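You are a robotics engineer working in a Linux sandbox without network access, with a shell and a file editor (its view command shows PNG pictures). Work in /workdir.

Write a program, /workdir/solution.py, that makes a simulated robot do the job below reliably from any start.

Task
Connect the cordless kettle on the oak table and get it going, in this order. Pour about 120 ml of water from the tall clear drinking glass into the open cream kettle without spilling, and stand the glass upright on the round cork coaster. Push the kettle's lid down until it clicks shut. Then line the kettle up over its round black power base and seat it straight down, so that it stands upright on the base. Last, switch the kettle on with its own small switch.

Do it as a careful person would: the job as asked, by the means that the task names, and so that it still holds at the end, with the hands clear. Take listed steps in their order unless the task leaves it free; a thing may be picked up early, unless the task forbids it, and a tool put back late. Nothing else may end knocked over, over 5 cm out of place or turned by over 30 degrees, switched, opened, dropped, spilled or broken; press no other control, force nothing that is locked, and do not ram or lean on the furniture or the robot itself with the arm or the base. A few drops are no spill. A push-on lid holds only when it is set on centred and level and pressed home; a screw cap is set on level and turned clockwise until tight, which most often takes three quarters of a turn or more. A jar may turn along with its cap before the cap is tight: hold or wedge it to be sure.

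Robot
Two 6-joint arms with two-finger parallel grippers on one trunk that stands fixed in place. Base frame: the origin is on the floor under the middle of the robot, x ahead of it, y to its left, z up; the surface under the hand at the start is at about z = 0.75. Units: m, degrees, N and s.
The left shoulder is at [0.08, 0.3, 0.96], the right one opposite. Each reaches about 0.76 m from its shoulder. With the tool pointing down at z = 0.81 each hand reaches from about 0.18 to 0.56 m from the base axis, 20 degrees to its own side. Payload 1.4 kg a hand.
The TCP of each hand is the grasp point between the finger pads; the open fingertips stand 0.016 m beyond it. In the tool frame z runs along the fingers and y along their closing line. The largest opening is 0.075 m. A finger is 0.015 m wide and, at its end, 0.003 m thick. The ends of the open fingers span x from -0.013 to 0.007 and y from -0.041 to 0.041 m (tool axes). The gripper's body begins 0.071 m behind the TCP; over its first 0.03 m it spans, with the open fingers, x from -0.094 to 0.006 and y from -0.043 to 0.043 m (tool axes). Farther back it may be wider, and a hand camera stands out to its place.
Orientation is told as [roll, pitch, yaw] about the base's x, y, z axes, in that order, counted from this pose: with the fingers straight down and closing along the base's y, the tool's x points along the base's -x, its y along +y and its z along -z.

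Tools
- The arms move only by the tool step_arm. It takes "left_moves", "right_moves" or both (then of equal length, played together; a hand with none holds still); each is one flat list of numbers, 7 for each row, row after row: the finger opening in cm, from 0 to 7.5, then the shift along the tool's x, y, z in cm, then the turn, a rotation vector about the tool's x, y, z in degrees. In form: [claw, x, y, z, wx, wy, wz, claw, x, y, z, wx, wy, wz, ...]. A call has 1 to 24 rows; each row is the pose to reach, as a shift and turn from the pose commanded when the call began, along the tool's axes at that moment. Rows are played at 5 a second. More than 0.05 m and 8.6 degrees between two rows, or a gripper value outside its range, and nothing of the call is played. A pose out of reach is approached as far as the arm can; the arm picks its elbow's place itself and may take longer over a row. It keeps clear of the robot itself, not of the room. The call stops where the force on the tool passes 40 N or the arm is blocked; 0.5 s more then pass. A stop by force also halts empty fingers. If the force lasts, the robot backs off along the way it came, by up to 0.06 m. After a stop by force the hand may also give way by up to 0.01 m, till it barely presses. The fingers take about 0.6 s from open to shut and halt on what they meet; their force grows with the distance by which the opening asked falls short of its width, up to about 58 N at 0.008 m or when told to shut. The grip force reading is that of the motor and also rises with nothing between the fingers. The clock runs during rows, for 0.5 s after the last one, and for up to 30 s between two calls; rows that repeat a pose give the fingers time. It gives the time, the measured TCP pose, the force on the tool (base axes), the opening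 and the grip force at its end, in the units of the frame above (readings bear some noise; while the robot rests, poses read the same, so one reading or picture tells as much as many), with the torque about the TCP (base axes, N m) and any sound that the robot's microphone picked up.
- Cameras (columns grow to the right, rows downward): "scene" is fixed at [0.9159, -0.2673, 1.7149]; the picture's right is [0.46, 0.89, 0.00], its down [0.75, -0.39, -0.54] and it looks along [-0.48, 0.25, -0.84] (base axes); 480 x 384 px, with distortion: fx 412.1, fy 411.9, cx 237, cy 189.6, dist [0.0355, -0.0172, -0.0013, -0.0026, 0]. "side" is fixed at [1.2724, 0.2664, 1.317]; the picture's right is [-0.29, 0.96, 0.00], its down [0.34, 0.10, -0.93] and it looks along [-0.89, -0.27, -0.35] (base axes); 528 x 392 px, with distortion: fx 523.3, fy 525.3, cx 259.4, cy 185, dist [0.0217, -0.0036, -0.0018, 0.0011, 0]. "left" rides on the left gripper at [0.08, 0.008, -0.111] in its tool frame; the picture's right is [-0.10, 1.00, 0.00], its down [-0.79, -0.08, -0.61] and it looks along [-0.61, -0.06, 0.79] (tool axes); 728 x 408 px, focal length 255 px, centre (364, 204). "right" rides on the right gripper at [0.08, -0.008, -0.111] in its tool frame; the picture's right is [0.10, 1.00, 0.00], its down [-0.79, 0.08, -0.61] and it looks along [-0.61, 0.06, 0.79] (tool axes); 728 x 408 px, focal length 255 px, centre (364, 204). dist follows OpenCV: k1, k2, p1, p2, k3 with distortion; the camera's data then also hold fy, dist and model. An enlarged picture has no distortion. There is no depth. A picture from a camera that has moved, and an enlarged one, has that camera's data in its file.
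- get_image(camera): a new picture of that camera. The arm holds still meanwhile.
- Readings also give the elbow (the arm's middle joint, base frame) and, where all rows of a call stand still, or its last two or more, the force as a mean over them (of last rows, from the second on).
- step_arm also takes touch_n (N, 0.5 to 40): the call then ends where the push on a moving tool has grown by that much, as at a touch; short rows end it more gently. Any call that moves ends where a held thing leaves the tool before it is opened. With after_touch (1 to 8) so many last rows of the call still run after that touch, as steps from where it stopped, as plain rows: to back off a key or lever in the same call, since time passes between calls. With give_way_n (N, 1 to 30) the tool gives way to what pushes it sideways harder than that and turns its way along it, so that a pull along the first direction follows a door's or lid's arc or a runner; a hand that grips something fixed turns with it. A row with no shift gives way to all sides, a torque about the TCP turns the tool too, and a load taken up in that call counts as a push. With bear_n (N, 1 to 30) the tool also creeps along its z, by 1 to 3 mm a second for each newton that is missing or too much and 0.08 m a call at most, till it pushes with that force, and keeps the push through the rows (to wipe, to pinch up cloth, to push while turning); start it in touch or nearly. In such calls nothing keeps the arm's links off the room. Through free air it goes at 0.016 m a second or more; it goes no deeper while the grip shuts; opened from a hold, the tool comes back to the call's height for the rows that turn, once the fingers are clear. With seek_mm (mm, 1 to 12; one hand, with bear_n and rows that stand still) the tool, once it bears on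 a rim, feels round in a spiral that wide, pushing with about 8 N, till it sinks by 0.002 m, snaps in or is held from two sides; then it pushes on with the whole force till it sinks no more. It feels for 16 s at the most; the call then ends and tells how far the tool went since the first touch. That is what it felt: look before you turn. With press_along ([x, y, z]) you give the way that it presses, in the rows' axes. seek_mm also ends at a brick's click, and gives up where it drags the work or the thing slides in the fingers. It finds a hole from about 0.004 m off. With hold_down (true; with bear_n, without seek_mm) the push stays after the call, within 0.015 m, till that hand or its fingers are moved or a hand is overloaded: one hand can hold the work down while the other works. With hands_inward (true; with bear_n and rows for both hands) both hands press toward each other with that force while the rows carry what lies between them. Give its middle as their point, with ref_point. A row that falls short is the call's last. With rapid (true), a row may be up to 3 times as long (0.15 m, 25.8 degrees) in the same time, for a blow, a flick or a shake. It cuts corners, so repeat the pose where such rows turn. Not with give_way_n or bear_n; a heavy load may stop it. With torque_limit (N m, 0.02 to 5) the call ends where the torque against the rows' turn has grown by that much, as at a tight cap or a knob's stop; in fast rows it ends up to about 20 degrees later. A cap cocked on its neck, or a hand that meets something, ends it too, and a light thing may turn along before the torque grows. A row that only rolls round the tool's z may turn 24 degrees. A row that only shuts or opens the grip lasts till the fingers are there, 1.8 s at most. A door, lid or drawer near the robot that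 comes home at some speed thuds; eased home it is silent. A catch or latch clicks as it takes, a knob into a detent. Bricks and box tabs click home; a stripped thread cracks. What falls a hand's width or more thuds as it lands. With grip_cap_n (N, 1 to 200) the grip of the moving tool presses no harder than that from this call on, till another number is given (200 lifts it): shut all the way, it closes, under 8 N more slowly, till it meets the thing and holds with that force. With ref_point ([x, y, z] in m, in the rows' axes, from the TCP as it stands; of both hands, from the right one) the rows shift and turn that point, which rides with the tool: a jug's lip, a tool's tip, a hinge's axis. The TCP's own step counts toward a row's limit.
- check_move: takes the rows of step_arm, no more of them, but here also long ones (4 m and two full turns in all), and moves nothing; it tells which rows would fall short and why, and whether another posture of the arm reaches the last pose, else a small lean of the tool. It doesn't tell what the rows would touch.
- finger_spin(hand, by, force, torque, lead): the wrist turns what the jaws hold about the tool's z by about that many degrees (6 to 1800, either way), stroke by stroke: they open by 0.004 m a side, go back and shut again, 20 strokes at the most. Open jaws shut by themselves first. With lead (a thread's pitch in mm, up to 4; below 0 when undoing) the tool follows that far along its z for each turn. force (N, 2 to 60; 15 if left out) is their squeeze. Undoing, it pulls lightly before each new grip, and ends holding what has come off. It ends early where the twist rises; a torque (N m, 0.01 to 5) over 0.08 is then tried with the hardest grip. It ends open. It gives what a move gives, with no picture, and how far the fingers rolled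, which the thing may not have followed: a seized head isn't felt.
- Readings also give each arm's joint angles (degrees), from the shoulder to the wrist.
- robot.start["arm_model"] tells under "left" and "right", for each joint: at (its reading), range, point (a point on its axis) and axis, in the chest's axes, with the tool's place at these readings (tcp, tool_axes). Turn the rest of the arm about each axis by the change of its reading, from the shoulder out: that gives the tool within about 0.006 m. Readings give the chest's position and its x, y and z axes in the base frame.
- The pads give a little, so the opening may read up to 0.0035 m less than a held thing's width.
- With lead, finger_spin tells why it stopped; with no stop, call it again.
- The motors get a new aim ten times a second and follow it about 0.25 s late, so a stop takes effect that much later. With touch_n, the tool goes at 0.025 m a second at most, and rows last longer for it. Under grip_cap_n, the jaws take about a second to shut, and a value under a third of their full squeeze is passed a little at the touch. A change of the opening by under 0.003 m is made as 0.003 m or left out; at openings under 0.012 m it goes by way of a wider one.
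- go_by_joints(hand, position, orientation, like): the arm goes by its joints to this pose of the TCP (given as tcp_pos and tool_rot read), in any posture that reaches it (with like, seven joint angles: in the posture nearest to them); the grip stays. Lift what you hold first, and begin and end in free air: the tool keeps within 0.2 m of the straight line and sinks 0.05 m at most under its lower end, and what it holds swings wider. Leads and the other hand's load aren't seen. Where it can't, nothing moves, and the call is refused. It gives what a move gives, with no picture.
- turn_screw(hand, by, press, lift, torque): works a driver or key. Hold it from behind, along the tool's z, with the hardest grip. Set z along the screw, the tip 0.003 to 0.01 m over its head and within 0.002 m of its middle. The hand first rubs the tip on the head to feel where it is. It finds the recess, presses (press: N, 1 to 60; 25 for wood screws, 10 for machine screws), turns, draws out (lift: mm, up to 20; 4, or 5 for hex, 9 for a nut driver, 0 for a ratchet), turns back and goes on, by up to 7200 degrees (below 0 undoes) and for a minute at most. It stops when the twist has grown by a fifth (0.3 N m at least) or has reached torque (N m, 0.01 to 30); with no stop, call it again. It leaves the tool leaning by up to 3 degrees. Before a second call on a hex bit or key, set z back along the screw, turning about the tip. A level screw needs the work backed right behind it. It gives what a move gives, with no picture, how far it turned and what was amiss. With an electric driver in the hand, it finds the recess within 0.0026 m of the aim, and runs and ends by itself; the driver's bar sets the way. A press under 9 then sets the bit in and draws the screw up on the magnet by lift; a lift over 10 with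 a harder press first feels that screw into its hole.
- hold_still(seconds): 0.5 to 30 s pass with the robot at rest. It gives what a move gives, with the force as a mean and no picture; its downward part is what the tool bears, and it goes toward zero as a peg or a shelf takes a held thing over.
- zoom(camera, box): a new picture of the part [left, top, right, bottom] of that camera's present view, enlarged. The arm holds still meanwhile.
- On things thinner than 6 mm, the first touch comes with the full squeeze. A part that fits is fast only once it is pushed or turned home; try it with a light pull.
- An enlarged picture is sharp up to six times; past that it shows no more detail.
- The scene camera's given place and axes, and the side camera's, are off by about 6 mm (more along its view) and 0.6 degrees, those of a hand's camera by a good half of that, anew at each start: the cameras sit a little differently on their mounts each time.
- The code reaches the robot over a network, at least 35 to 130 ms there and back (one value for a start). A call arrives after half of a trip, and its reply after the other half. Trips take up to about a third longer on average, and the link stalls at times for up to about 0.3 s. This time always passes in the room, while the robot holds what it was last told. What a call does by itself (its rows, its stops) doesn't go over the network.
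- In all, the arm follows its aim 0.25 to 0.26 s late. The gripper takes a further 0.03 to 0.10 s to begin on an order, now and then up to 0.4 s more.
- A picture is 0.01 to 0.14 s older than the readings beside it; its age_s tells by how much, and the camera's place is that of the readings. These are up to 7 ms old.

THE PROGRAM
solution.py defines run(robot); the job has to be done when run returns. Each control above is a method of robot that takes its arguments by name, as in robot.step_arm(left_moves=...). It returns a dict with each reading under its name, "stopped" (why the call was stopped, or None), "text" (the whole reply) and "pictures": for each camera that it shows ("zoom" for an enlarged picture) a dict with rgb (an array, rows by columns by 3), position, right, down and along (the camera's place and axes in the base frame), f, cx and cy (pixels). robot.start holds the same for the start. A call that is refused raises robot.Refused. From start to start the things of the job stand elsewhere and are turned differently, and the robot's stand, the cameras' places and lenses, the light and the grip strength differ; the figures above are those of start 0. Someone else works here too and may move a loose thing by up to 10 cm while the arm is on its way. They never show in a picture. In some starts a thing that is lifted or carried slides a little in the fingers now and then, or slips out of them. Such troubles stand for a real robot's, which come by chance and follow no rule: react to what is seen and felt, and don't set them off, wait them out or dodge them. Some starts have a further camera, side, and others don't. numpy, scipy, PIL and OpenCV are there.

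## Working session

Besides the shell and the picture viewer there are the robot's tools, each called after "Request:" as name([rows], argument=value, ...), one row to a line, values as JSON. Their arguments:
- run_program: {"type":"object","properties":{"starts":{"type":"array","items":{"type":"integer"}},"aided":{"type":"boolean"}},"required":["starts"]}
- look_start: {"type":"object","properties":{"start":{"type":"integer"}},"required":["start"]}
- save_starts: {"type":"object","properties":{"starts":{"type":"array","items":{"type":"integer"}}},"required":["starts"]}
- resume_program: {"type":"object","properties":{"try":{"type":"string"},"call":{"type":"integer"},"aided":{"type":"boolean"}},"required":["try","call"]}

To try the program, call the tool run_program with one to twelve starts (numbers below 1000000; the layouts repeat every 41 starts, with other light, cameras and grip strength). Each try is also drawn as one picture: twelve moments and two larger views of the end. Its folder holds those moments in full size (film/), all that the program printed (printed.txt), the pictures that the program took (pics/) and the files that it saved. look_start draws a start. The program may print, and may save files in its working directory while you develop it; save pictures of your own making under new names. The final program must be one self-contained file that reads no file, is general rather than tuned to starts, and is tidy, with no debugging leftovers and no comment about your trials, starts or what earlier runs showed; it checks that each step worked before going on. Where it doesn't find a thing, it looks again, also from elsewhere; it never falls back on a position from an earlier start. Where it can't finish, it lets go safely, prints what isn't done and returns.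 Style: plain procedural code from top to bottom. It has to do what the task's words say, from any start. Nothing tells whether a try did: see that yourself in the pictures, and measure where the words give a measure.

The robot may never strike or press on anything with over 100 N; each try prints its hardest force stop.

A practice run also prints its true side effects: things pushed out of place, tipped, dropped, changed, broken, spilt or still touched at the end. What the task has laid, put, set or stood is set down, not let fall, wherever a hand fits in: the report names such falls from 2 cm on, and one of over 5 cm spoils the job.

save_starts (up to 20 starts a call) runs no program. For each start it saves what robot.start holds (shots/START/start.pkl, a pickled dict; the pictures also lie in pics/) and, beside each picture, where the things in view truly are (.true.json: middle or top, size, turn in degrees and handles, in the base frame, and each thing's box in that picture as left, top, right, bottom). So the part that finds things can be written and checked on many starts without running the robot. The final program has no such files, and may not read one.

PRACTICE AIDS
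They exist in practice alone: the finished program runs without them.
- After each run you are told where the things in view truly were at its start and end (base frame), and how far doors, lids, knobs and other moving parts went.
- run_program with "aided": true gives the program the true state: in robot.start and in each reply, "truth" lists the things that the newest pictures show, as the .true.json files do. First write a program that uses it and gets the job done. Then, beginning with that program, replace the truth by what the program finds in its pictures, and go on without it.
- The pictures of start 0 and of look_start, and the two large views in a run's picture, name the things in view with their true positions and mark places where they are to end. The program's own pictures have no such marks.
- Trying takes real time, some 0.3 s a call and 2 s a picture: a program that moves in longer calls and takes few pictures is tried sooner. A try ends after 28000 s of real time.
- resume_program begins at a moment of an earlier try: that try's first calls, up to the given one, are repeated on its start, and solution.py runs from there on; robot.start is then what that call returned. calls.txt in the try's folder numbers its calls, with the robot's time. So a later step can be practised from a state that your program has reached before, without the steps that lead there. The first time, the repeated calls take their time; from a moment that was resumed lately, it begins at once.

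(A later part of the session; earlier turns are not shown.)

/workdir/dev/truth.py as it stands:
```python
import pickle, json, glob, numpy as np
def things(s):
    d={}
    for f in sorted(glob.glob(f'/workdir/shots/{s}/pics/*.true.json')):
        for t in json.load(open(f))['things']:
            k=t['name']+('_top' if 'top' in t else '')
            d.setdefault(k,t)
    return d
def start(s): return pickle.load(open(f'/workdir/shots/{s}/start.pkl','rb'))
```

View /workdir/v/m0.jpg

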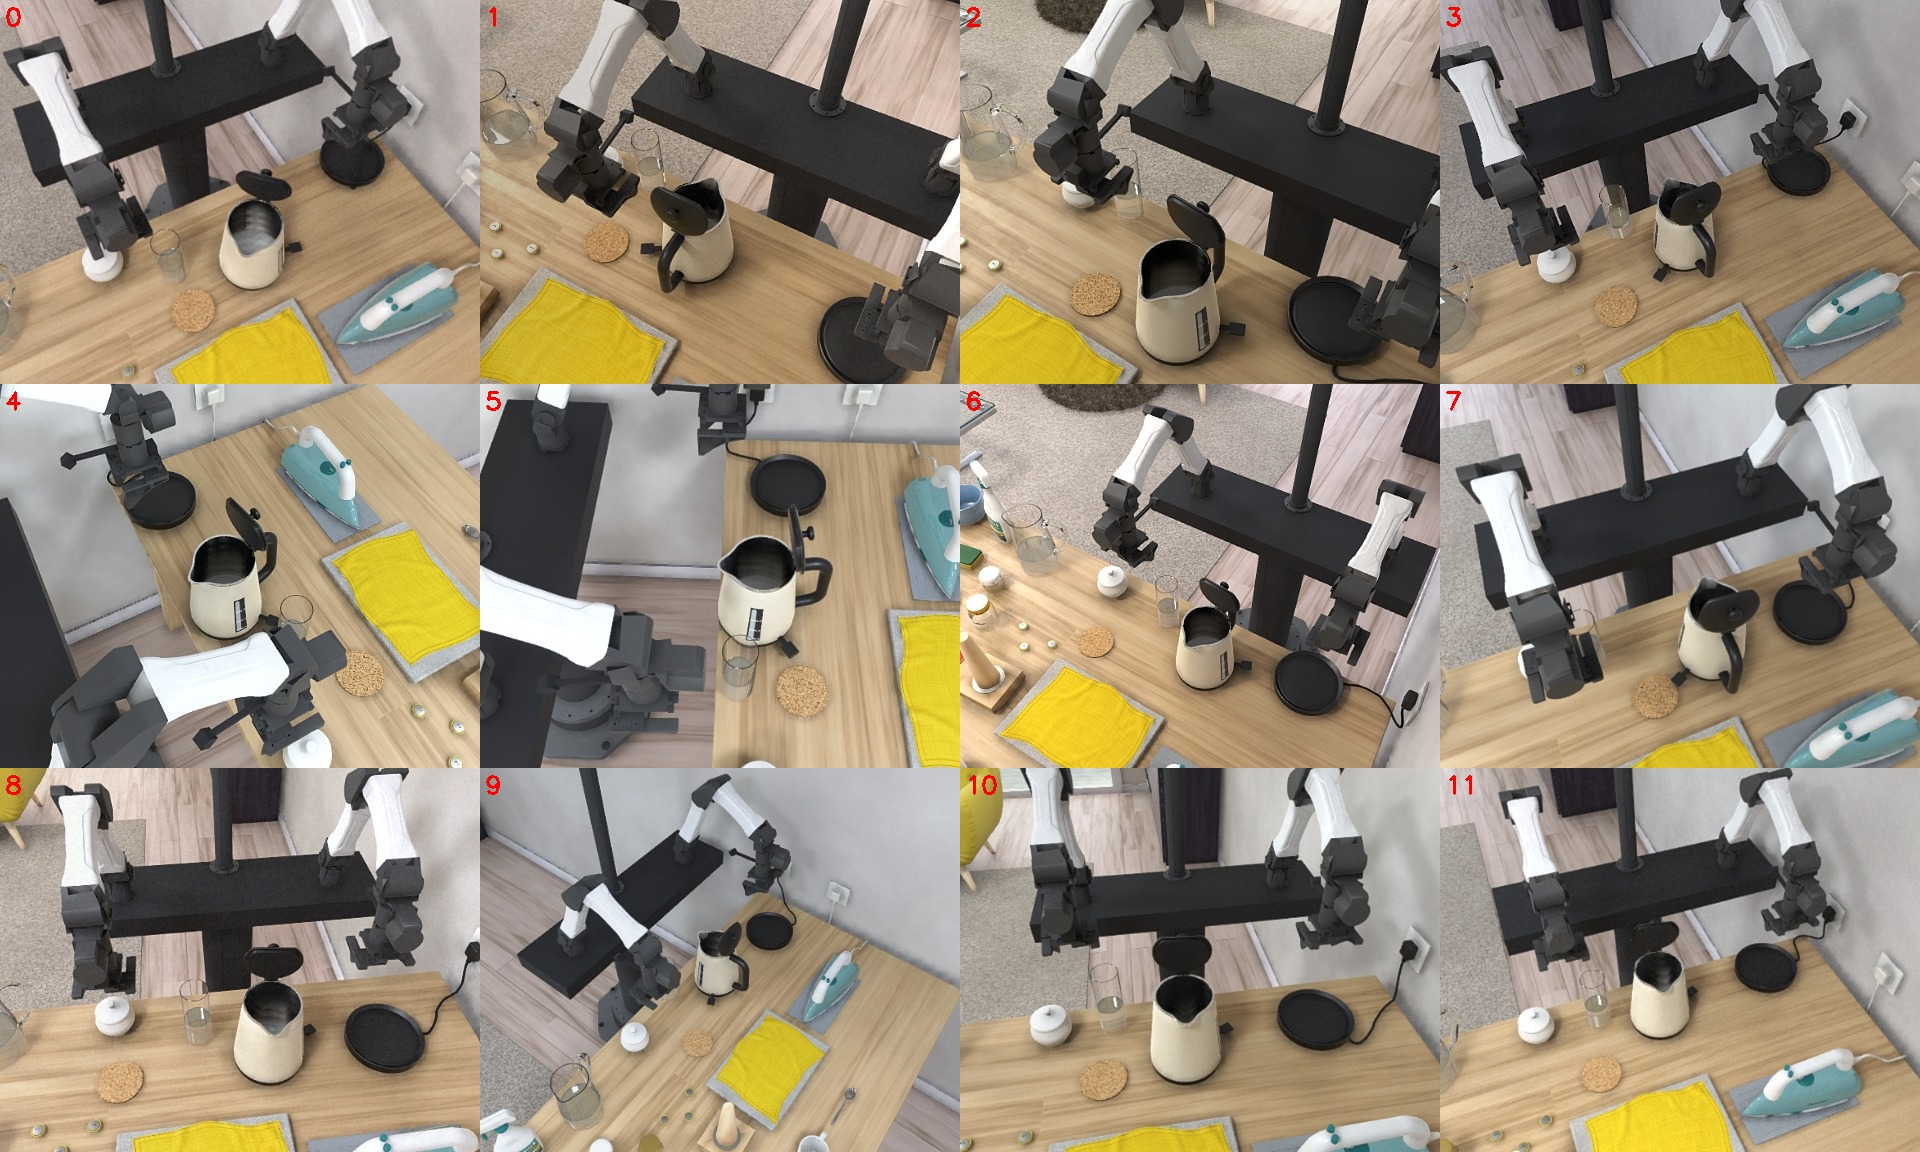

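View /workdir/v/m1.jpg

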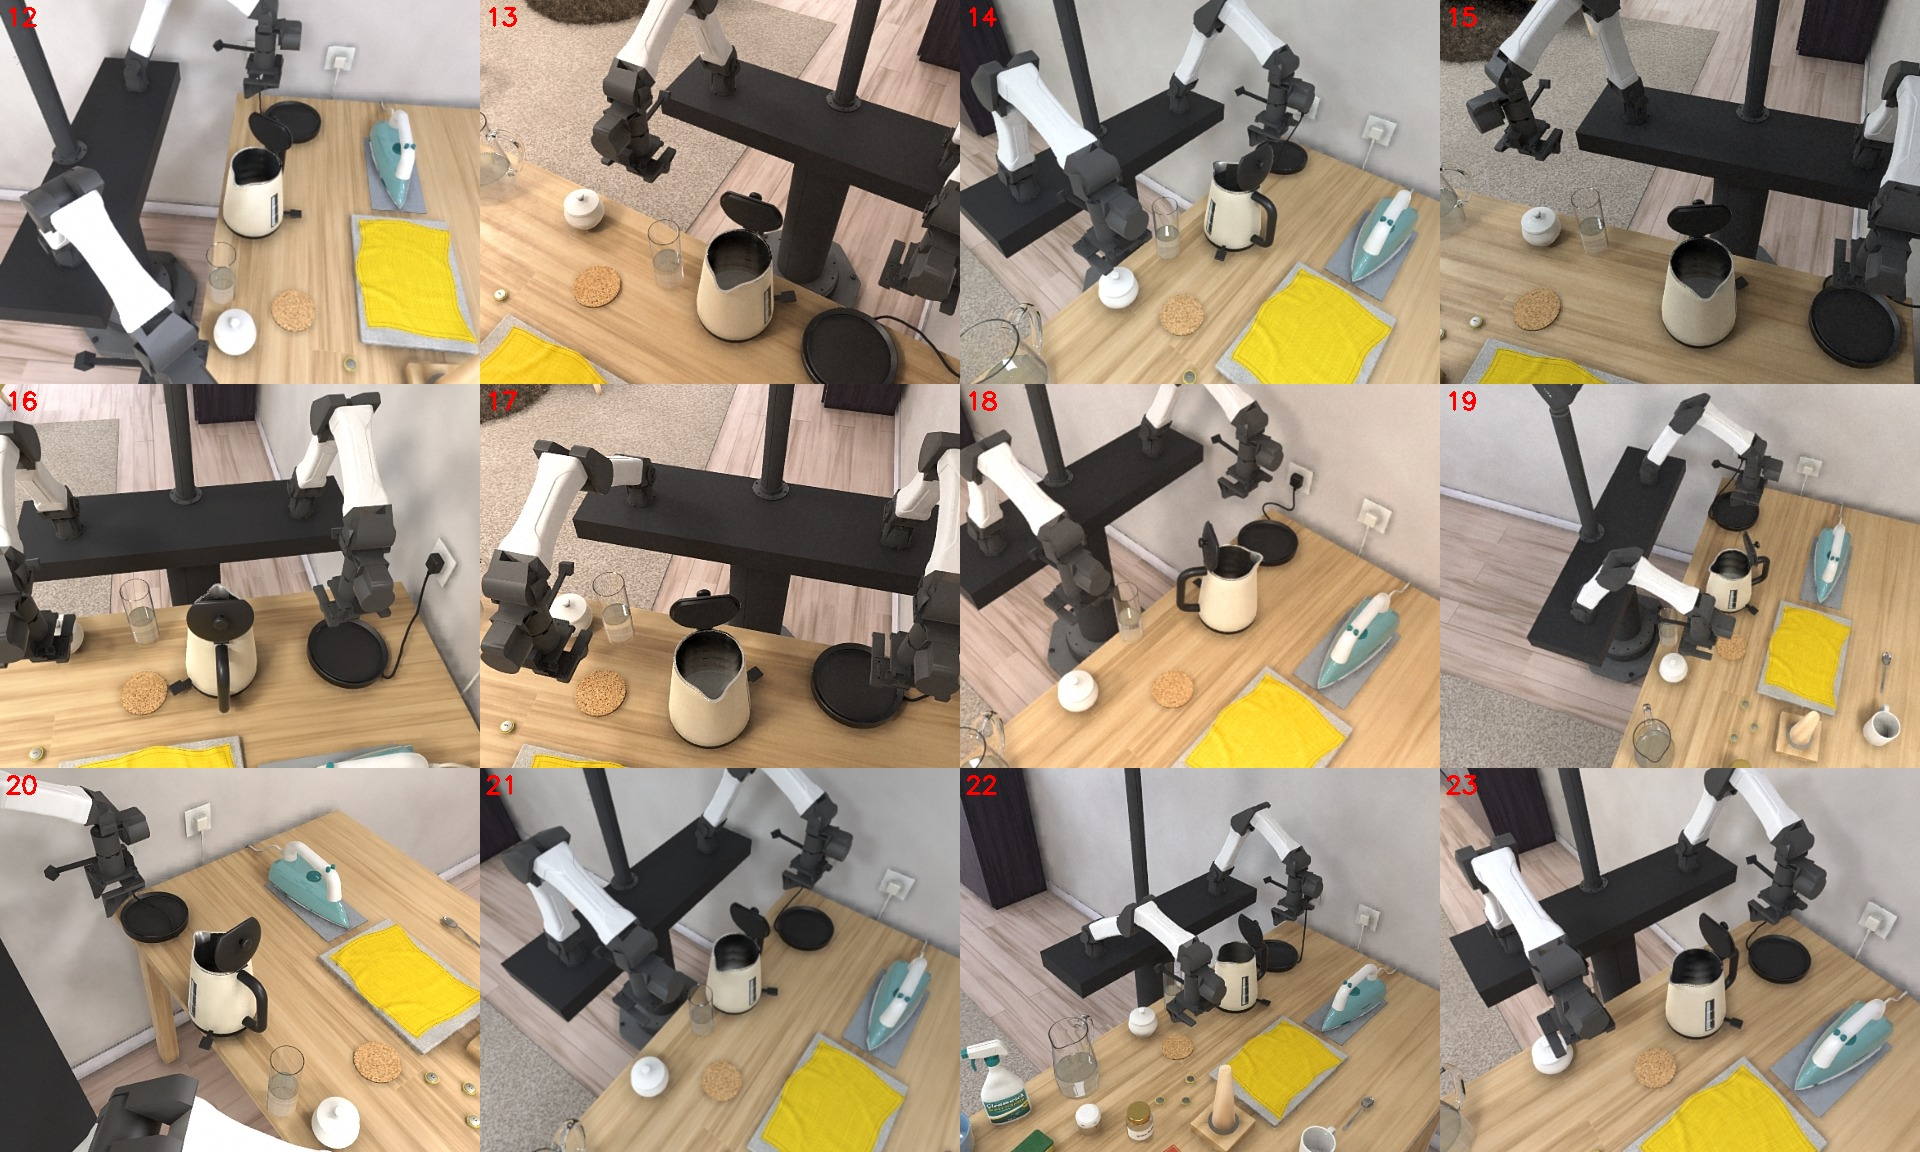

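View /workdir/v/m2.jpg

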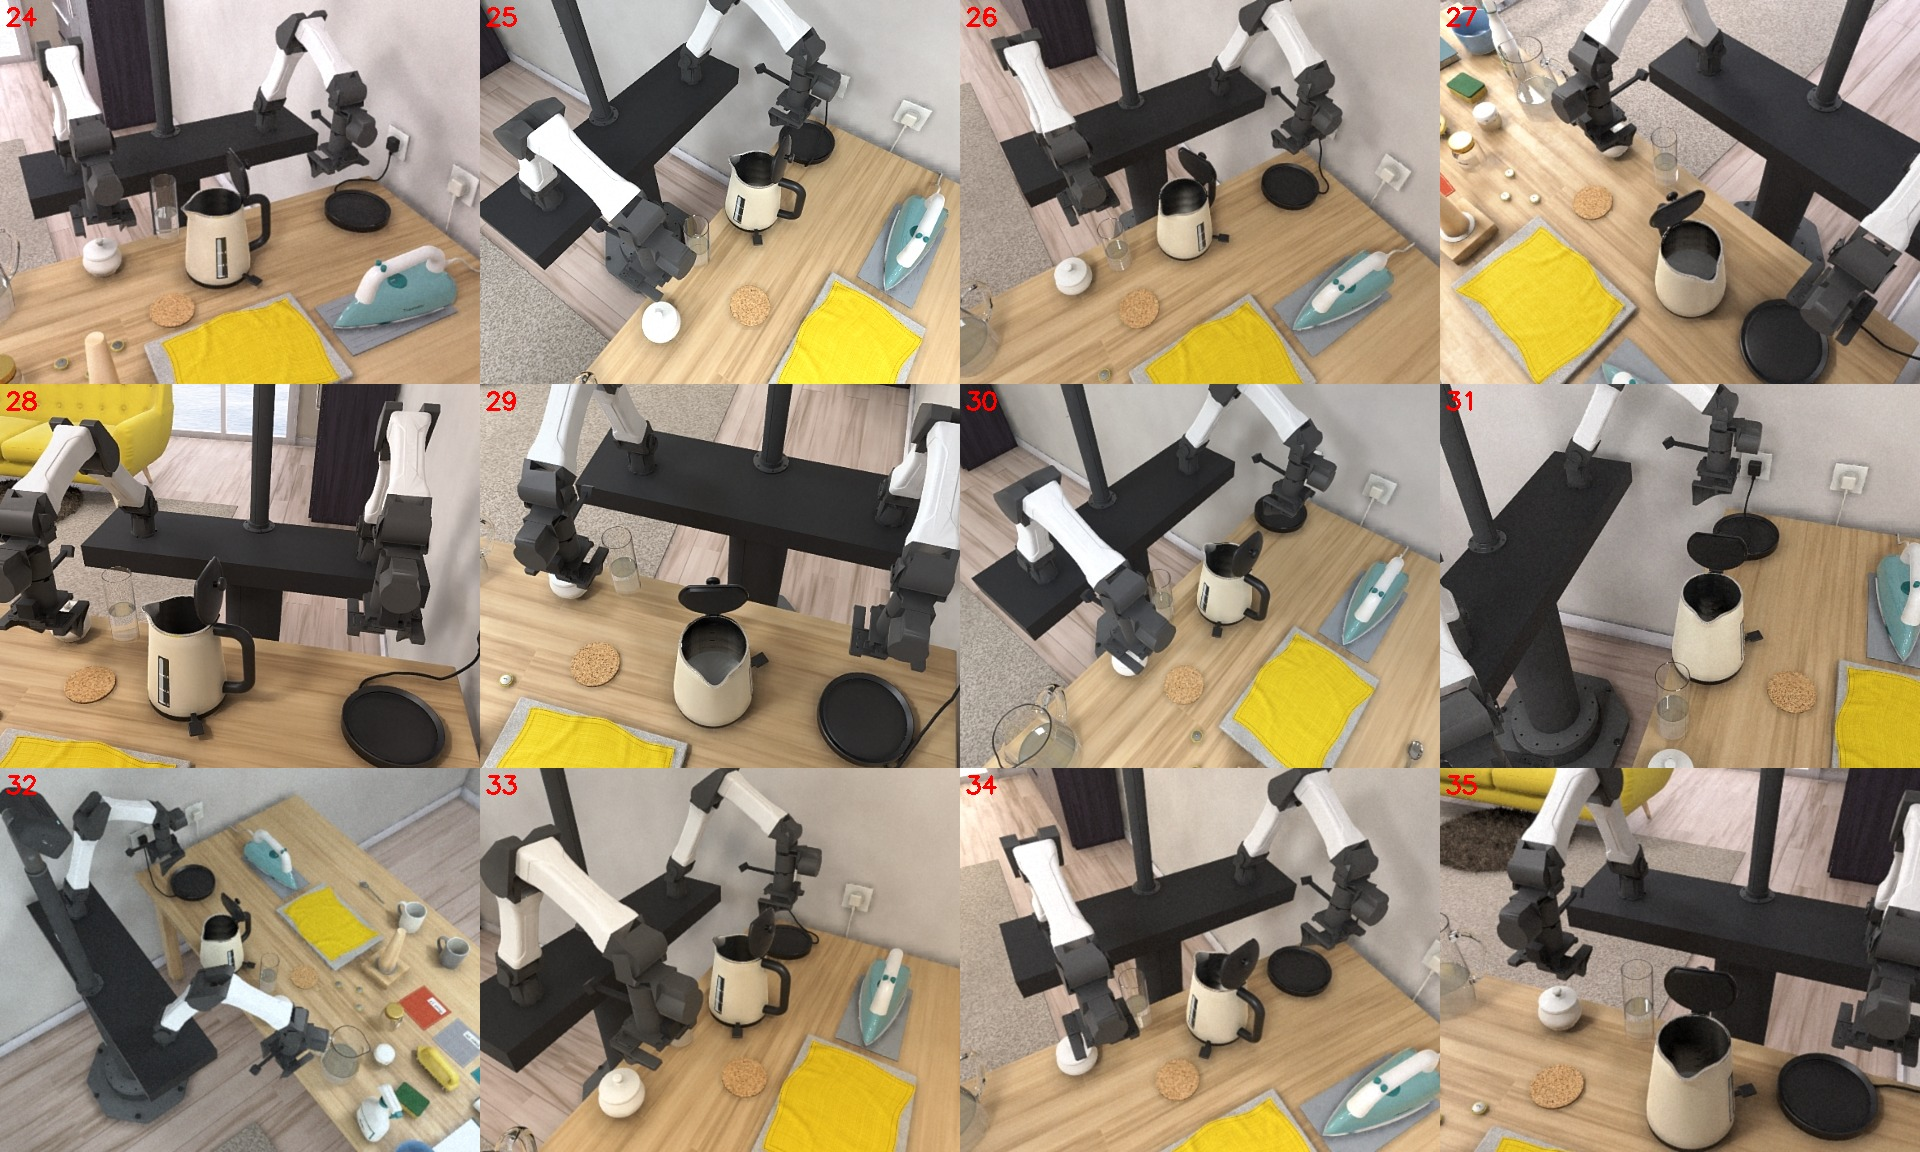

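```bash
cd /workdir; python3 - <<'E'
import sys; sys.path.insert(0,'dev')
from truth import *
np.set_printoptions(precision=3,suppress=True,linewidth=200)
for s in range(40):
    d=things(s); st=start(s)
    k=d['kettle'];l=d['kettle lid'];sw=d.get('kettle switch');b=d['kettle base']
    a=np.radians(k['yaw']); R=np.array([[np.cos(a),-np.sin(a),0],[np.sin(a),np.cos(a),0],[0,0,1]])
    c=np.array(k['centre']); c[2]=0.75
    f=lambda p:R.T@(np.array(p)-c)
    pl=d.get('kettle plug'); ip=d.get('iron plug')
    print(s,k['yaw'],'h',f(k['handles'][0]),'lid',f(l['centre']),f(l['handles'][0]),f(l['pivot']),l['now'],'sw',*( (f(sw['centre']),f(sw['handles'][0]),f(sw['pivot']),R.T@sw['axis']) if sw else ()))
for s in range(40):
    d=things(s); st=start(s)
    print(s,[(n,d[n]['centre'][:2]) for n in ['sugar bowl','water jug','kettle plug','iron plug'] if n in d], d['kettle plug']['yaw'] if 'kettle plug' in d else None,st['left_tcp_pos'],st['right_tcp_pos'],st['chest position'],st['pictures']['side']['position'], st['pictures']['scene']['f'])
print(set(n for s in range(40) for n in things(s)))
E
```

```text
0 136.0 h [ 0.093 -0.     0.113] lid [0.022 0.    0.256] [ 0.042 -0.001  0.276] [ 0.03  -0.001  0.199] 81.8 sw [ 0.024 -0.097  0.022] [ 0.026 -0.102  0.026] [ 0.004 -0.063  0.022] [0.871 0.494 0.   ]
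1 0.0 h [ 0.094 -0.001  0.113] lid [0.022 0.    0.256] [ 0.043 -0.001  0.276] [0.031 0.    0.199] 81.8 sw [ 0.024 -0.097  0.022] [ 0.026 -0.101  0.026] [ 0.005 -0.063  0.022] [0.87 0.49 0.  ]
2 174.0 h [ 0.094 -0.001  0.113] lid [0.022 0.    0.256] [ 0.043 -0.     0.276] [ 0.03  -0.001  0.199] 81.8 sw [ 0.024 -0.097  0.022] [ 0.027 -0.102  0.026] [ 0.005 -0.063  0.022] [0.873 0.494 0.   ]
3 3.0 h [0.094 0.    0.113] lid [0.022 0.001 0.256] [ 0.043 -0.     0.276] [0.03  0.    0.199] 81.8 sw [ 0.024 -0.096  0.022] [ 0.027 -0.101  0.026] [ 0.005 -0.062  0.022] [0.867 0.495 0.   ]
4 10.0 h [ 0.093 -0.     0.113] lid [0.022 0.001 0.256] [0.043 0.001 0.276] [ 0.03  -0.     0.199] 81.8 sw [ 0.024 -0.097  0.022] [ 0.026 -0.101  0.026] [ 0.004 -0.063  0.022] [0.869 0.497 0.   ]
5 7.0 h [ 0.094 -0.     0.113] lid [0.022 0.    0.256] [ 0.043 -0.     0.276] [ 0.03  -0.001  0.199] 81.8 sw [ 0.024 -0.097  0.022] [ 0.027 -0.101  0.026] [ 0.004 -0.063  0.022] [0.867 0.498 0.   ]
6 174.0 h [0.093 0.001 0.113] lid [0.022 0.    0.256] [0.043 0.001 0.276] [0.03  0.    0.199] 81.8 sw [ 0.025 -0.097  0.022] [ 0.028 -0.101  0.026] [ 0.006 -0.063  0.022] [0.862 0.503 0.   ]
7 -5.0 h [ 0.093 -0.001  0.113] lid [0.022 0.001 0.256] [ 0.043 -0.     0.276] [ 0.03  -0.     0.199] 81.8 sw [ 0.023 -0.096  0.022] [ 0.026 -0.101  0.026] [ 0.004 -0.063  0.022] [0.87  0.498 0.   ]
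8 172.0 h [0.094 0.    0.113] lid [0.022 0.001 0.256] [0.043 0.    0.276] [0.03  0.    0.199] 81.8 sw [ 0.025 -0.097  0.022] [ 0.027 -0.101  0.026] [ 0.005 -0.063  0.022] [0.868 0.506 0.   ]
9 -3.0 h [ 0.094 -0.     0.113] lid [0.022 0.    0.256] [0.043 0.    0.276] [ 0.03  -0.     0.199] 81.8 sw [ 0.025 -0.097  0.022] [ 0.027 -0.102  0.026] [ 0.005 -0.063  0.022] [0.865 0.506 0.   ]
10 175.0 h [ 0.093 -0.001  0.113] lid [0.022 0.001 0.256] [ 0.043 -0.     0.276] [ 0.03  -0.     0.199] 81.8 sw [ 0.023 -0.096  0.022] [ 0.026 -0.101  0.026] [ 0.004 -0.063  0.022] [0.871 0.488 0.   ]
11 169.0 h [ 0.094 -0.001  0.113] lid [0.021 0.    0.256] [ 0.043 -0.001  0.276] [ 0.03  -0.     0.199] 81.8 sw [ 0.023 -0.097  0.022] [ 0.026 -0.101  0.026] [ 0.004 -0.063  0.022] [0.871 0.495 0.   ]
12 60.0 h [0.094 0.001 0.113] lid [0.021 0.001 0.256] [0.043 0.    0.276] [0.03  0.001 0.199] 81.8 sw [ 0.024 -0.096  0.022] [ 0.027 -0.1    0.026] [ 0.005 -0.062  0.022] [0.866 0.5   0.   ]
13 -174.0 h [ 0.093 -0.001  0.113] lid [0.022 0.001 0.256] [ 0.043 -0.001  0.276] [ 0.03  -0.     0.199] 81.8 sw [ 0.024 -0.097  0.022] [ 0.027 -0.101  0.026] [ 0.004 -0.063  0.022] [0.866 0.492 0.   ]
14 -9.0 h [0.093 0.001 0.113] lid [0.022 0.    0.256] [0.042 0.001 0.276] [ 0.03  -0.     0.199] 81.8 sw [ 0.024 -0.096  0.022] [ 0.027 -0.101  0.026] [ 0.005 -0.062  0.022] [0.862 0.501 0.   ]
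15 -159.0 h [0.094 0.    0.113] lid [0.022 0.001 0.256] [0.043 0.001 0.276] [0.03  0.    0.199] 81.8 sw [ 0.024 -0.096  0.022] [ 0.027 -0.1    0.026] [ 0.005 -0.063  0.022] [0.868 0.502 0.   ]
16 -4.0 h [ 0.094 -0.     0.113] lid [0.022 0.001 0.256] [ 0.043 -0.001  0.276] [ 0.03  -0.001  0.199] 81.8 sw [ 0.024 -0.097  0.022] [ 0.026 -0.101  0.026] [ 0.004 -0.063  0.022] [0.868 0.492 0.   ]
17 -160.0 h [0.093 0.    0.113] lid [0.022 0.001 0.256] [ 0.042 -0.001  0.276] [ 0.03  -0.     0.199] 81.8 sw [ 0.023 -0.097  0.022] [ 0.026 -0.101  0.026] [ 0.004 -0.062  0.022] [0.865 0.505 0.   ]
18 -125.0 h [ 0.093 -0.001  0.113] lid [0.022 0.    0.256] [ 0.043 -0.     0.276] [ 0.03  -0.001  0.199] 81.8 sw [ 0.023 -0.097  0.022] [ 0.026 -0.101  0.026] [ 0.004 -0.063  0.022] [0.871 0.5   0.   ]
19 35.0 h [ 0.093 -0.001  0.113] lid [0.021 0.001 0.256] [ 0.042 -0.     0.276] [ 0.03  -0.     0.199] 81.8 sw [ 0.023 -0.097  0.022] [ 0.026 -0.101  0.026] [ 0.004 -0.063  0.022] [0.868 0.491 0.   ]
20 -82.0 h [ 0.094 -0.     0.113] lid [ 0.022 -0.     0.256] [0.042 0.    0.276] [ 0.03  -0.     0.199] 81.8 sw [ 0.025 -0.097  0.022] [ 0.027 -0.101  0.026] [ 0.005 -0.063  0.022] [0.869 0.504 0.   ]
21 90.0 h [ 0.094 -0.001  0.113] lid [0.022 0.    0.256] [0.043 0.    0.276] [0.031 0.    0.199] 81.8 sw [ 0.024 -0.097  0.022] [ 0.026 -0.101  0.026] [ 0.005 -0.063  0.022] [0.87 0.49 0.  ]
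22 81.0 h [0.094 0.001 0.113] lid [0.022 0.    0.256] [0.042 0.001 0.276] [0.03  0.001 0.199] 81.8 sw [ 0.024 -0.096  0.022] [ 0.027 -0.101  0.026] [ 0.005 -0.062  0.022] [0.862 0.501 0.   ]
23 90.0 h [0.094 0.    0.113] lid [0.022 0.001 0.256] [0.043 0.    0.276] [0.031 0.    0.199] 81.8 sw [ 0.024 -0.097  0.022] [ 0.027 -0.101  0.026] [ 0.005 -0.063  0.022] [0.87 0.5  0.  ]
24 86.0 h [ 0.094 -0.     0.113] lid [0.022 0.001 0.256] [0.043 0.    0.276] [0.03  0.    0.199] 81.8 sw [ 0.025 -0.097  0.022] [ 0.027 -0.101  0.026] [ 0.005 -0.063  0.022] [0.867 0.502 0.   ]
25 10.0 h [ 0.093 -0.     0.113] lid [0.022 0.001 0.256] [0.043 0.001 0.276] [ 0.03  -0.     0.199] 81.8 sw [ 0.024 -0.097  0.022] [ 0.026 -0.101  0.026] [ 0.004 -0.063  0.022] [0.869 0.497 0.   ]
26 109.0 h [0.093 0.001 0.113] lid [0.022 0.001 0.256] [0.042 0.    0.276] [0.03  0.    0.199] 81.8 sw [ 0.024 -0.096  0.022] [ 0.027 -0.1    0.026] [ 0.005 -0.062  0.022] [0.868 0.494 0.   ]
27 -108.0 h [ 0.094 -0.     0.113] lid [0.022 0.001 0.256] [ 0.042 -0.     0.276] [0.029 0.    0.199] 81.8 sw [ 0.023 -0.097  0.022] [ 0.025 -0.101  0.026] [ 0.005 -0.063  0.022] [0.87  0.493 0.   ]
28 84.0 h [ 0.094 -0.     0.113] lid [0.022 0.    0.256] [ 0.043 -0.     0.276] [0.03  0.    0.199] 81.8 sw [ 0.024 -0.097  0.022] [ 0.028 -0.101  0.026] [ 0.005 -0.063  0.022] [0.862 0.503 0.   ]
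29 -163.0 h [0.093 0.001 0.113] lid [0.022 0.001 0.256] [0.043 0.    0.276] [0.03  0.    0.199] 81.8 sw [ 0.025 -0.096  0.022] [ 0.027 -0.1    0.026] [ 0.005 -0.062  0.022] [0.864 0.499 0.   ]
30 -2.0 h [ 0.094 -0.001  0.113] lid [ 0.022 -0.     0.256] [ 0.043 -0.     0.276] [ 0.03  -0.001  0.199] 81.8 sw [ 0.023 -0.097  0.022] [ 0.027 -0.101  0.026] [ 0.004 -0.063  0.022] [0.873 0.491 0.   ]
31 95.0 h [0.093 0.001 0.113] lid [0.022 0.    0.256] [0.043 0.    0.276] [0.03  0.    0.199] 81.8 sw [ 0.025 -0.097  0.022] [ 0.027 -0.101  0.026] [ 0.006 -0.063  0.022] [0.867 0.506 0.   ]
32 5.0 h [ 0.094 -0.     0.113] lid [0.022 0.    0.256] [ 0.043 -0.001  0.276] [ 0.03  -0.001  0.199] 81.8 sw [ 0.025 -0.097  0.022] [ 0.026 -0.102  0.026] [ 0.005 -0.063  0.022] [0.867 0.496 0.   ]
33 -4.0 h [ 0.094 -0.     0.113] lid [0.022 0.001 0.256] [0.043 0.    0.276] [0.03  0.    0.199] 81.8 sw [ 0.024 -0.097  0.022] [ 0.027 -0.101  0.026] [ 0.004 -0.063  0.022] [0.867 0.502 0.   ]
34 15.0 h [0.094 0.001 0.113] lid [0.022 0.    0.256] [ 0.043 -0.     0.276] [0.03  0.    0.199] 81.8 sw [ 0.025 -0.097  0.022] [ 0.027 -0.1    0.026] [ 0.005 -0.062  0.022] [0.87  0.502 0.   ]
35 -171.0 h [ 0.094 -0.002  0.113] lid [ 0.021 -0.     0.256] [ 0.042 -0.001  0.276] [ 0.03  -0.001  0.199] 81.8 sw [ 0.023 -0.097  0.022] [ 0.025 -0.101  0.026] [ 0.004 -0.063  0.022] [0.867 0.49  0.   ]
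36 -8.0 h [ 0.094 -0.001  0.113] lid [0.022 0.    0.256] [ 0.043 -0.001  0.276] [ 0.03  -0.001  0.199] 81.8 sw [ 0.024 -0.097  0.022] [ 0.026 -0.101  0.026] [ 0.005 -0.063  0.022] [0.869 0.496 0.   ]
37 -18.0 h [0.093 0.001 0.113] lid [0.022 0.001 0.256] [0.043 0.    0.276] [0.03  0.    0.199] 81.8 sw [ 0.024 -0.096  0.022] [ 0.026 -0.101  0.026] [ 0.005 -0.063  0.022] [0.867 0.503 0.   ]
38 -90.0 h [ 0.094 -0.     0.113] lid [0.022 0.001 0.256] [ 0.043 -0.     0.276] [ 0.031 -0.     0.199] 81.8 sw [ 0.025 -0.096  0.022] [ 0.027 -0.101  0.026] [ 0.005 -0.063  0.022] [0.87 0.5  0.  ]
39 103.0 h [ 0.093 -0.     0.113] lid [0.022 0.    0.256] [0.042 0.001 0.276] [0.03  0.    0.199] 81.8 sw [ 0.024 -0.097  0.022] [ 0.026 -0.1    0.026] [ 0.004 -0.063  0.022] [0.864 0.498 0.   ]
0 [('sugar bowl', [0.43, -0.36]), ('water jug', [0.45, -0.6]), ('kettle plug', [0.42, 0.508]), ('iron plug', [0.67, 0.508])] 0.0 [0.3976, 0.3026, 0.8852] [0.3987, -0.3007, 0.8845] [-0.0003, -0.0001, 0.9599] [1.272 0.266 1.317] 412.1
1 [('sugar bowl', [0.33, -0.41]), ('kettle plug', [0.32, 0.458]), ('iron plug', [0.57, 0.458])] 0.0 [0.3988, 0.3006, 0.8867] [0.3989, -0.3026, 0.8851] [0.0001, 0.0002, 0.9599] [-0.078 -0.022  2.225] 492.0
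2 [('sugar bowl', [0.38, -0.41]), ('water jug', [0.4, -0.65]), ('kettle plug', [0.37, 0.458]), ('iron plug', [0.62, 0.458])] 0.0 [0.3973, 0.2997, 0.8861] [0.3983, -0.2991, 0.8857] [0.0001, 0.0001, 0.96] [ 1.524 -0.109  1.444] 518.2
3 [('sugar bowl', [0.43, -0.31]), ('water jug', [0.45, -0.55]), ('kettle plug', [0.42, 0.558]), ('iron plug', [0.67, 0.558])] 0.0 [0.3982, 0.303, 0.8857] [0.3974, -0.3009, 0.8847] [0.0001, 0.0003, 0.9601] [ 1.276 -0.808  1.348] 405.1
4 [('sugar bowl', [0.48, -0.36]), ('water jug', [0.5, -0.6]), ('kettle plug', [0.47, 0.508]), ('iron plug', [0.72, 0.508])] 0.0 [0.3971, 0.2998, 0.8854] [0.3979, -0.2999, 0.8844] [0.0, 0.0002, 0.9599] [ 1.003 -0.691  1.327] 499.8
5 [('sugar bowl', [0.53, -0.41]), ('water jug', [0.55, -0.65]), ('kettle plug', [0.52, 0.458]), ('iron plug', [0.77, 0.458])] 0.0 [0.3977, 0.3002, 0.8848] [0.3059, -0.3019, 0.8845] [-0.0003, 0.0001, 0.96] [ 1.005 -0.685  1.144] 512.2
6 [('sugar bowl', [0.48, -0.36]), ('water jug', [0.5, -0.6]), ('kettle plug', [0.47, 0.508]), ('iron plug', [0.72, 0.508])] 0.0 [0.3965, 0.302, 0.8866] [0.3984, -0.3012, 0.8844] [-0.0, 0.0002, 0.9602] [1.278 0.252 1.36 ] 518.2
7 [('sugar bowl', [0.33, -0.36]), ('water jug', [0.35, -0.6]), ('kettle plug', [0.32, 0.508]), ('iron plug', [0.57, 0.508])] 0.0 [0.3971, 0.3, 0.8869] [0.399, -0.3026, 0.8861] [0.0001, 0.0002, 0.96] [ 0.834 -1.011  1.403] 415.8
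8 [('sugar bowl', [0.43, -0.31]), ('water jug', [0.45, -0.55]), ('kettle plug', [0.42, 0.558]), ('iron plug', [0.67, 0.558])] 0.0 [0.3961, 0.2998, 0.8848] [0.3976, -0.3002, 0.8843] [0.0, 0.0002, 0.9601] [1.984 0.285 1.535] 446.9
9 [('sugar bowl', [0.43, -0.41]), ('water jug', [0.45, -0.65]), ('kettle plug', [0.42, 0.458]), ('iron plug', [0.67, 0.458])] 0.0 [0.3934, 0.3004, 0.8924] [0.3968, -0.3011, 0.885] [0.0001, 0.0001, 0.96] [ 1.312 -1.925  1.609] 518.2
10 [('sugar bowl', [0.48, -0.36]), ('water jug', [0.5, -0.6]), ('kettle plug', [0.47, 0.508]), ('iron plug', [0.72, 0.508])] 0.0 [0.3969, 0.2989, 0.8853] [0.3072, -0.3, 0.8848] [-0.0001, 0.0001, 0.9599] [1.62  0.237 1.362] 422.6
11 [('sugar bowl', [0.43, -0.41]), ('water jug', [0.45, -0.65]), ('kettle plug', [0.42, 0.458]), ('iron plug', [0.67, 0.458])] 0.0 [0.3976, 0.3009, 0.8846] [0.3045, -0.2998, 0.8842] [-0.0001, -0.0001, 0.9601] [1.289 0.15  1.279] 518.2
12 [('sugar bowl', [0.43, -0.41]), ('water jug', [0.45, -0.65]), ('kettle plug', [0.42, 0.458]), ('iron plug', [0.67, 0.458])] 0.0 [0.3966, 0.2996, 0.8859] [0.2909, -0.5686, 0.8876] [-0.0001, -0.0001, 0.9599] [ 1.294 -0.19   1.292] 449.7
13 [('sugar bowl', [0.53, -0.41]), ('water jug', [0.55, -0.65]), ('kettle plug', [0.52, 0.458]), ('iron plug', [0.77, 0.458])] 0.0 [0.3998, 0.2987, 0.8868] [0.3985, -0.2998, 0.8856] [0.0001, 0.0001, 0.96] [1.684 0.001 1.387] 501.7
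14 [('sugar bowl', [0.43, -0.31]), ('water jug', [0.45, -0.55]), ('kettle plug', [0.42, 0.558]), ('iron plug', [0.67, 0.558])] 0.0 [0.3977, 0.2995, 0.8853] [0.3939, -0.2988, 0.8847] [-0.0001, 0.0001, 0.9602] [ 1.278 -1.295  1.518] 365.9
15 [('sugar bowl', [0.43, -0.41]), ('water jug', [0.45, -0.65]), ('kettle plug', [0.42, 0.458]), ('iron plug', [0.67, 0.458])] 0.0 [0.3982, 0.299, 0.8861] [0.2553, -0.4756, 0.8834] [0.0, -0.0001, 0.9601] [ 0.324 -0.39   1.867] 484.4
16 [('sugar bowl', [0.33, -0.31]), ('water jug', [0.35, -0.55]), ('kettle plug', [0.32, 0.558]), ('iron plug', [0.57, 0.558])] 0.0 [0.3956, 0.2997, 0.886] [0.3976, -0.2992, 0.8845] [0.0001, -0.0, 0.96] [ 1.305 -1.215  1.345] 439.6
17 [('sugar bowl', [0.38, -0.36]), ('water jug', [0.4, -0.6]), ('iron plug', [0.62, 0.508])] None [0.3978, 0.301, 0.885] [0.4971, -0.3006, 0.8741] [0.0001, 0.0, 0.9601] [1.203 0.296 1.14 ] 518.2
18 [('sugar bowl', [0.53, -0.41]), ('water jug', [0.55, -0.65]), ('kettle plug', [0.52, 0.458]), ('iron plug', [0.77, 0.458])] 0.0 [0.3976, 0.2993, 0.8855] [0.3946, -0.2977, 0.8847] [0.0001, 0.0, 0.9598] [ 1.144 -0.595  1.224] 518.2
19 [('sugar bowl', [0.38, -0.36]), ('water jug', [0.4, -0.6]), ('kettle plug', [0.37, 0.508]), ('iron plug', [0.62, 0.508])] 0.0 [0.397, 0.2995, 0.8867] [0.3991, -0.3022, 0.8853] [-0.0001, 0.0001, 0.9601] [ 1.165 -0.234  1.289] 518.2
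20 [('sugar bowl', [0.53, -0.41]), ('water jug', [0.55, -0.65]), ('kettle plug', [0.52, 0.458]), ('iron plug', [0.77, 0.458])] 0.0 [0.3976, 0.2981, 0.887] [0.2877, -0.5709, 0.8874] [-0.0, -0.0, 0.9598] [ 1.325 -0.325  1.38 ] 518.2
21 [('sugar bowl', [0.43, -0.41]), ('water jug', [0.45, -0.65]), ('kettle plug', [0.42, 0.458]), ('iron plug', [0.67, 0.458])] 0.0 [0.3974, 0.3027, 0.8858] [0.3066, -0.2979, 0.8847] [-0.0, 0.0001, 0.96] [1.258 0.154 1.291] 365.1
22 [('sugar bowl', [0.38, -0.36]), ('kettle plug', [0.37, 0.508]), ('iron plug', [0.62, 0.508])] 0.0 [0.397, 0.2973, 0.8846] [0.4974, -0.2988, 0.8732] [0.0001, 0.0001, 0.96] [1.231 0.158 1.176] 518.2
23 [('sugar bowl', [0.38, -0.36]), ('water jug', [0.4, -0.6]), ('kettle plug', [0.37, 0.508]), ('iron plug', [0.62, 0.508])] 0.0 [0.3986, 0.3, 0.8849] [0.3988, -0.2978, 0.8843] [0.0001, 0.0001, 0.9599] [ 1.5   -0.372  1.259] 376.1
24 [('sugar bowl', [0.38, -0.31]), ('water jug', [0.4, -0.55]), ('kettle plug', [0.37, 0.558]), ('iron plug', [0.62, 0.558])] 0.0 [0.3985, 0.3008, 0.8859] [0.3973, -0.3004, 0.8856] [0.0001, 0.0003, 0.9601] [1.55  0.283 1.386] 518.2
25 [('sugar bowl', [0.48, -0.36]), ('water jug', [0.5, -0.6]), ('kettle plug', [0.47, 0.508]), ('iron plug', [0.72, 0.508])] 0.0 [0.3978, 0.2978, 0.8845] [0.3968, -0.3008, 0.8843] [0.0, -0.0001, 0.9599] [ 1.037 -1.462  1.35 ] 376.1
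26 [('sugar bowl', [0.43, -0.41]), ('water jug', [0.45, -0.65]), ('kettle plug', [0.42, 0.458]), ('iron plug', [0.67, 0.458])] 0.0 [0.3996, 0.3029, 0.885] [0.3067, -0.2998, 0.8844] [-0.0001, -0.0001, 0.9599] [ 1.294 -0.031  1.256] 371.6
27 [('sugar bowl', [0.38, -0.36]), ('water jug', [0.4, -0.6]), ('kettle plug', [0.37, 0.508]), ('iron plug', [0.62, 0.508])] 0.0 [0.3978, 0.3004, 0.8847] [0.3953, -0.3002, 0.8842] [-0.0, 0.0, 0.9599] [ 1.12  -0.505  1.216] 459.2
28 [('sugar bowl', [0.38, -0.36]), ('kettle plug', [0.37, 0.508]), ('iron plug', [0.62, 0.508])] 0.0 [0.3967, 0.2979, 0.8929] [0.4985, -0.2991, 0.8786] [-0.0001, 0.0, 0.9601] [1.891 0.303 1.571] 467.8
29 [('sugar bowl', [0.38, -0.36]), ('water jug', [0.4, -0.6]), ('iron plug', [0.62, 0.508])] None [0.3946, 0.2996, 0.8855] [0.3938, -0.3023, 0.8836] [-0.0001, -0.0, 0.9601] [1.193 0.348 1.206] 508.9
30 [('sugar bowl', [0.38, -0.31]), ('water jug', [0.4, -0.55]), ('kettle plug', [0.37, 0.558]), ('iron plug', [0.62, 0.558])] 0.0 [0.3994, 0.3012, 0.8856] [0.396, -0.301, 0.8849] [-0.0, -0.0001, 0.9601] [ 1.539 -1.775  1.41 ] 374.8
31 [('sugar bowl', [0.53, -0.41]), ('water jug', [0.55, -0.65]), ('kettle plug', [0.52, 0.458]), ('iron plug', [0.77, 0.458])] 0.0 [0.3985, 0.3019, 0.8857] [0.3004, -0.5606, 0.8856] [0.0, 0.0001, 0.96] [ 1.401 -0.275  1.315] 518.2
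32 [('sugar bowl', [0.43, -0.41]), ('water jug', [0.45, -0.65]), ('kettle plug', [0.42, 0.458]), ('iron plug', [0.67, 0.458])] 0.0 [0.3962, 0.2996, 0.8867] [0.2556, -0.5967, 0.892] [0.0, 0.0, 0.9598] [ 0.949 -1.288  1.223] 518.2
33 [('sugar bowl', [0.38, -0.36]), ('water jug', [0.4, -0.6]), ('kettle plug', [0.37, 0.508]), ('iron plug', [0.62, 0.508])] 0.0 [0.3969, 0.3006, 0.8847] [0.3963, -0.3003, 0.8842] [-0.0002, 0.0001, 0.9597] [ 1.405 -1.123  1.549] 368.2
34 [('sugar bowl', [0.38, -0.36]), ('water jug', [0.4, -0.6]), ('kettle plug', [0.37, 0.508]), ('iron plug', [0.62, 0.508])] 0.0 [0.3972, 0.3018, 0.8846] [0.398, -0.2974, 0.8843] [-0.0, 0.0, 0.9598] [ 1.249 -0.744  1.296] 380.1
35 [('sugar bowl', [0.43, -0.31]), ('water jug', [0.45, -0.55]), ('kettle plug', [0.42, 0.558]), ('iron plug', [0.67, 0.558])] 0.0 [0.3975, 0.2974, 0.8868] [0.3981, -0.3, 0.8855] [0.0, 0.0001, 0.96] [1.639 0.11  1.185] 518.2
36 [('sugar bowl', [0.43, -0.31]), ('water jug', [0.45, -0.55]), ('kettle plug', [0.42, 0.558]), ('iron plug', [0.67, 0.558])] 0.0 [0.3975, 0.3011, 0.8849] [0.3968, -0.2973, 0.8841] [0.0001, -0.0, 0.9601] [ 0.998 -0.646  1.266] 442.7
37 [('sugar bowl', [0.48, -0.36]), ('water jug', [0.5, -0.6]), ('kettle plug', [0.47, 0.508]), ('iron plug', [0.72, 0.508])] 0.0 [0.3987, 0.3008, 0.8857] [0.3072, -0.2995, 0.8844] [0.0002, 0.0, 0.96] [ 0.921 -1.573  1.521] 518.2
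38 [('sugar bowl', [0.43, -0.31]), ('water jug', [0.45, -0.55]), ('kettle plug', [0.42, 0.558]), ('iron plug', [0.67, 0.558])] 0.0 [0.3983, 0.2993, 0.8855] [0.3971, -0.3017, 0.8844] [0.0, -0.0001, 0.9599] [ 1.904 -0.378  1.505] 518.2
39 [('sugar bowl', [0.38, -0.31]), ('water jug', [0.4, -0.55]), ('kettle plug', [0.37, 0.558]), ('iron plug', [0.62, 0.558])] 0.0 [0.3982, 0.2999, 0.8853] [0.3981, -0.2963, 0.8845] [-0.0001, 0.0, 0.96] [ 1.409 -0.382  1.473] 448.1
{'kettle base', 'armrest cover', 'spray bottle trigger', 'dial', 'kettle lid', 'coaster', 'sugar bowl lid', 'tall glass', 'sugar bowl', 'kettle', 'kettle switch', 'kettle base cord', 'iron plug', 'upholstery button', 'lid', 'water jug', 'kettle base_top', 'kettle plug', 'spray bottle', 'iron heat dial'}
```

```bash
cd /workdir; cat > solution.py <<'E'
import time, numpy as np, pickle
def run(robot):
    log=[]
    def do(name,**kw):
        t=time.time(); r=getattr(robot,name)(**kw)
        print('==',name,kw,'%.1fs'%(time.time()-t)); print(r['text']); print({k:v for k,v in r.items() if k not in('text','pictures','truth') and not k.startswith(('left_','right_'))}, list(r.get('pictures',{})))
        log.append((name,kw,r)); return r
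    print(dir(robot))
    do('zoom',camera='scene',box=[205,160,315,300])
    do('zoom',camera='scene',box=[130,220,210,290])
    do('zoom',camera='side',box=[140,150,290,370])
    do('zoom',camera='side',box=[80,200,170,320])
    do('zoom',camera='side',box=[385,280,515,370])
    do('zoom',camera='left',box=[330,30,550,230])
    do('step_arm',right_moves=[7.5,0,0,-4,0,0,0, 7.5,0,0,-8,0,0,0, 7.5,0,0,-12,0,0,0, 7.5,0,0,-16,0,0,0],left_moves=[7.5,0,0,-4,0,0,0, 7.5,0,0,-8,0,0,0, 7.5,0,0,-12,0,0,0, 7.5,0,0,-16,0,0,0])
    do('hold_still',seconds=1)
    do('get_image',camera='right')
    do('get_image',camera='left')
    do('check_move',right_moves=[7.5,-30,0,0,0,0,0, 7.5,-40,0,0,0,0,0])
    do('go_by_joints',hand='right',position=[0.38,-0.25,1.0],orientation=[0,-20,15])
    do('get_image',camera='right')
    do('go_by_joints',hand='left',position=[0.42,0.2,1.0],orientation=[0,-10,-50])
    do('get_image',camera='left')
    do('zoom',camera='left',box=[200,50,530,300])
    pickle.dump(log,open('log.pkl','wb'))
E
```

```text
(no output)
```

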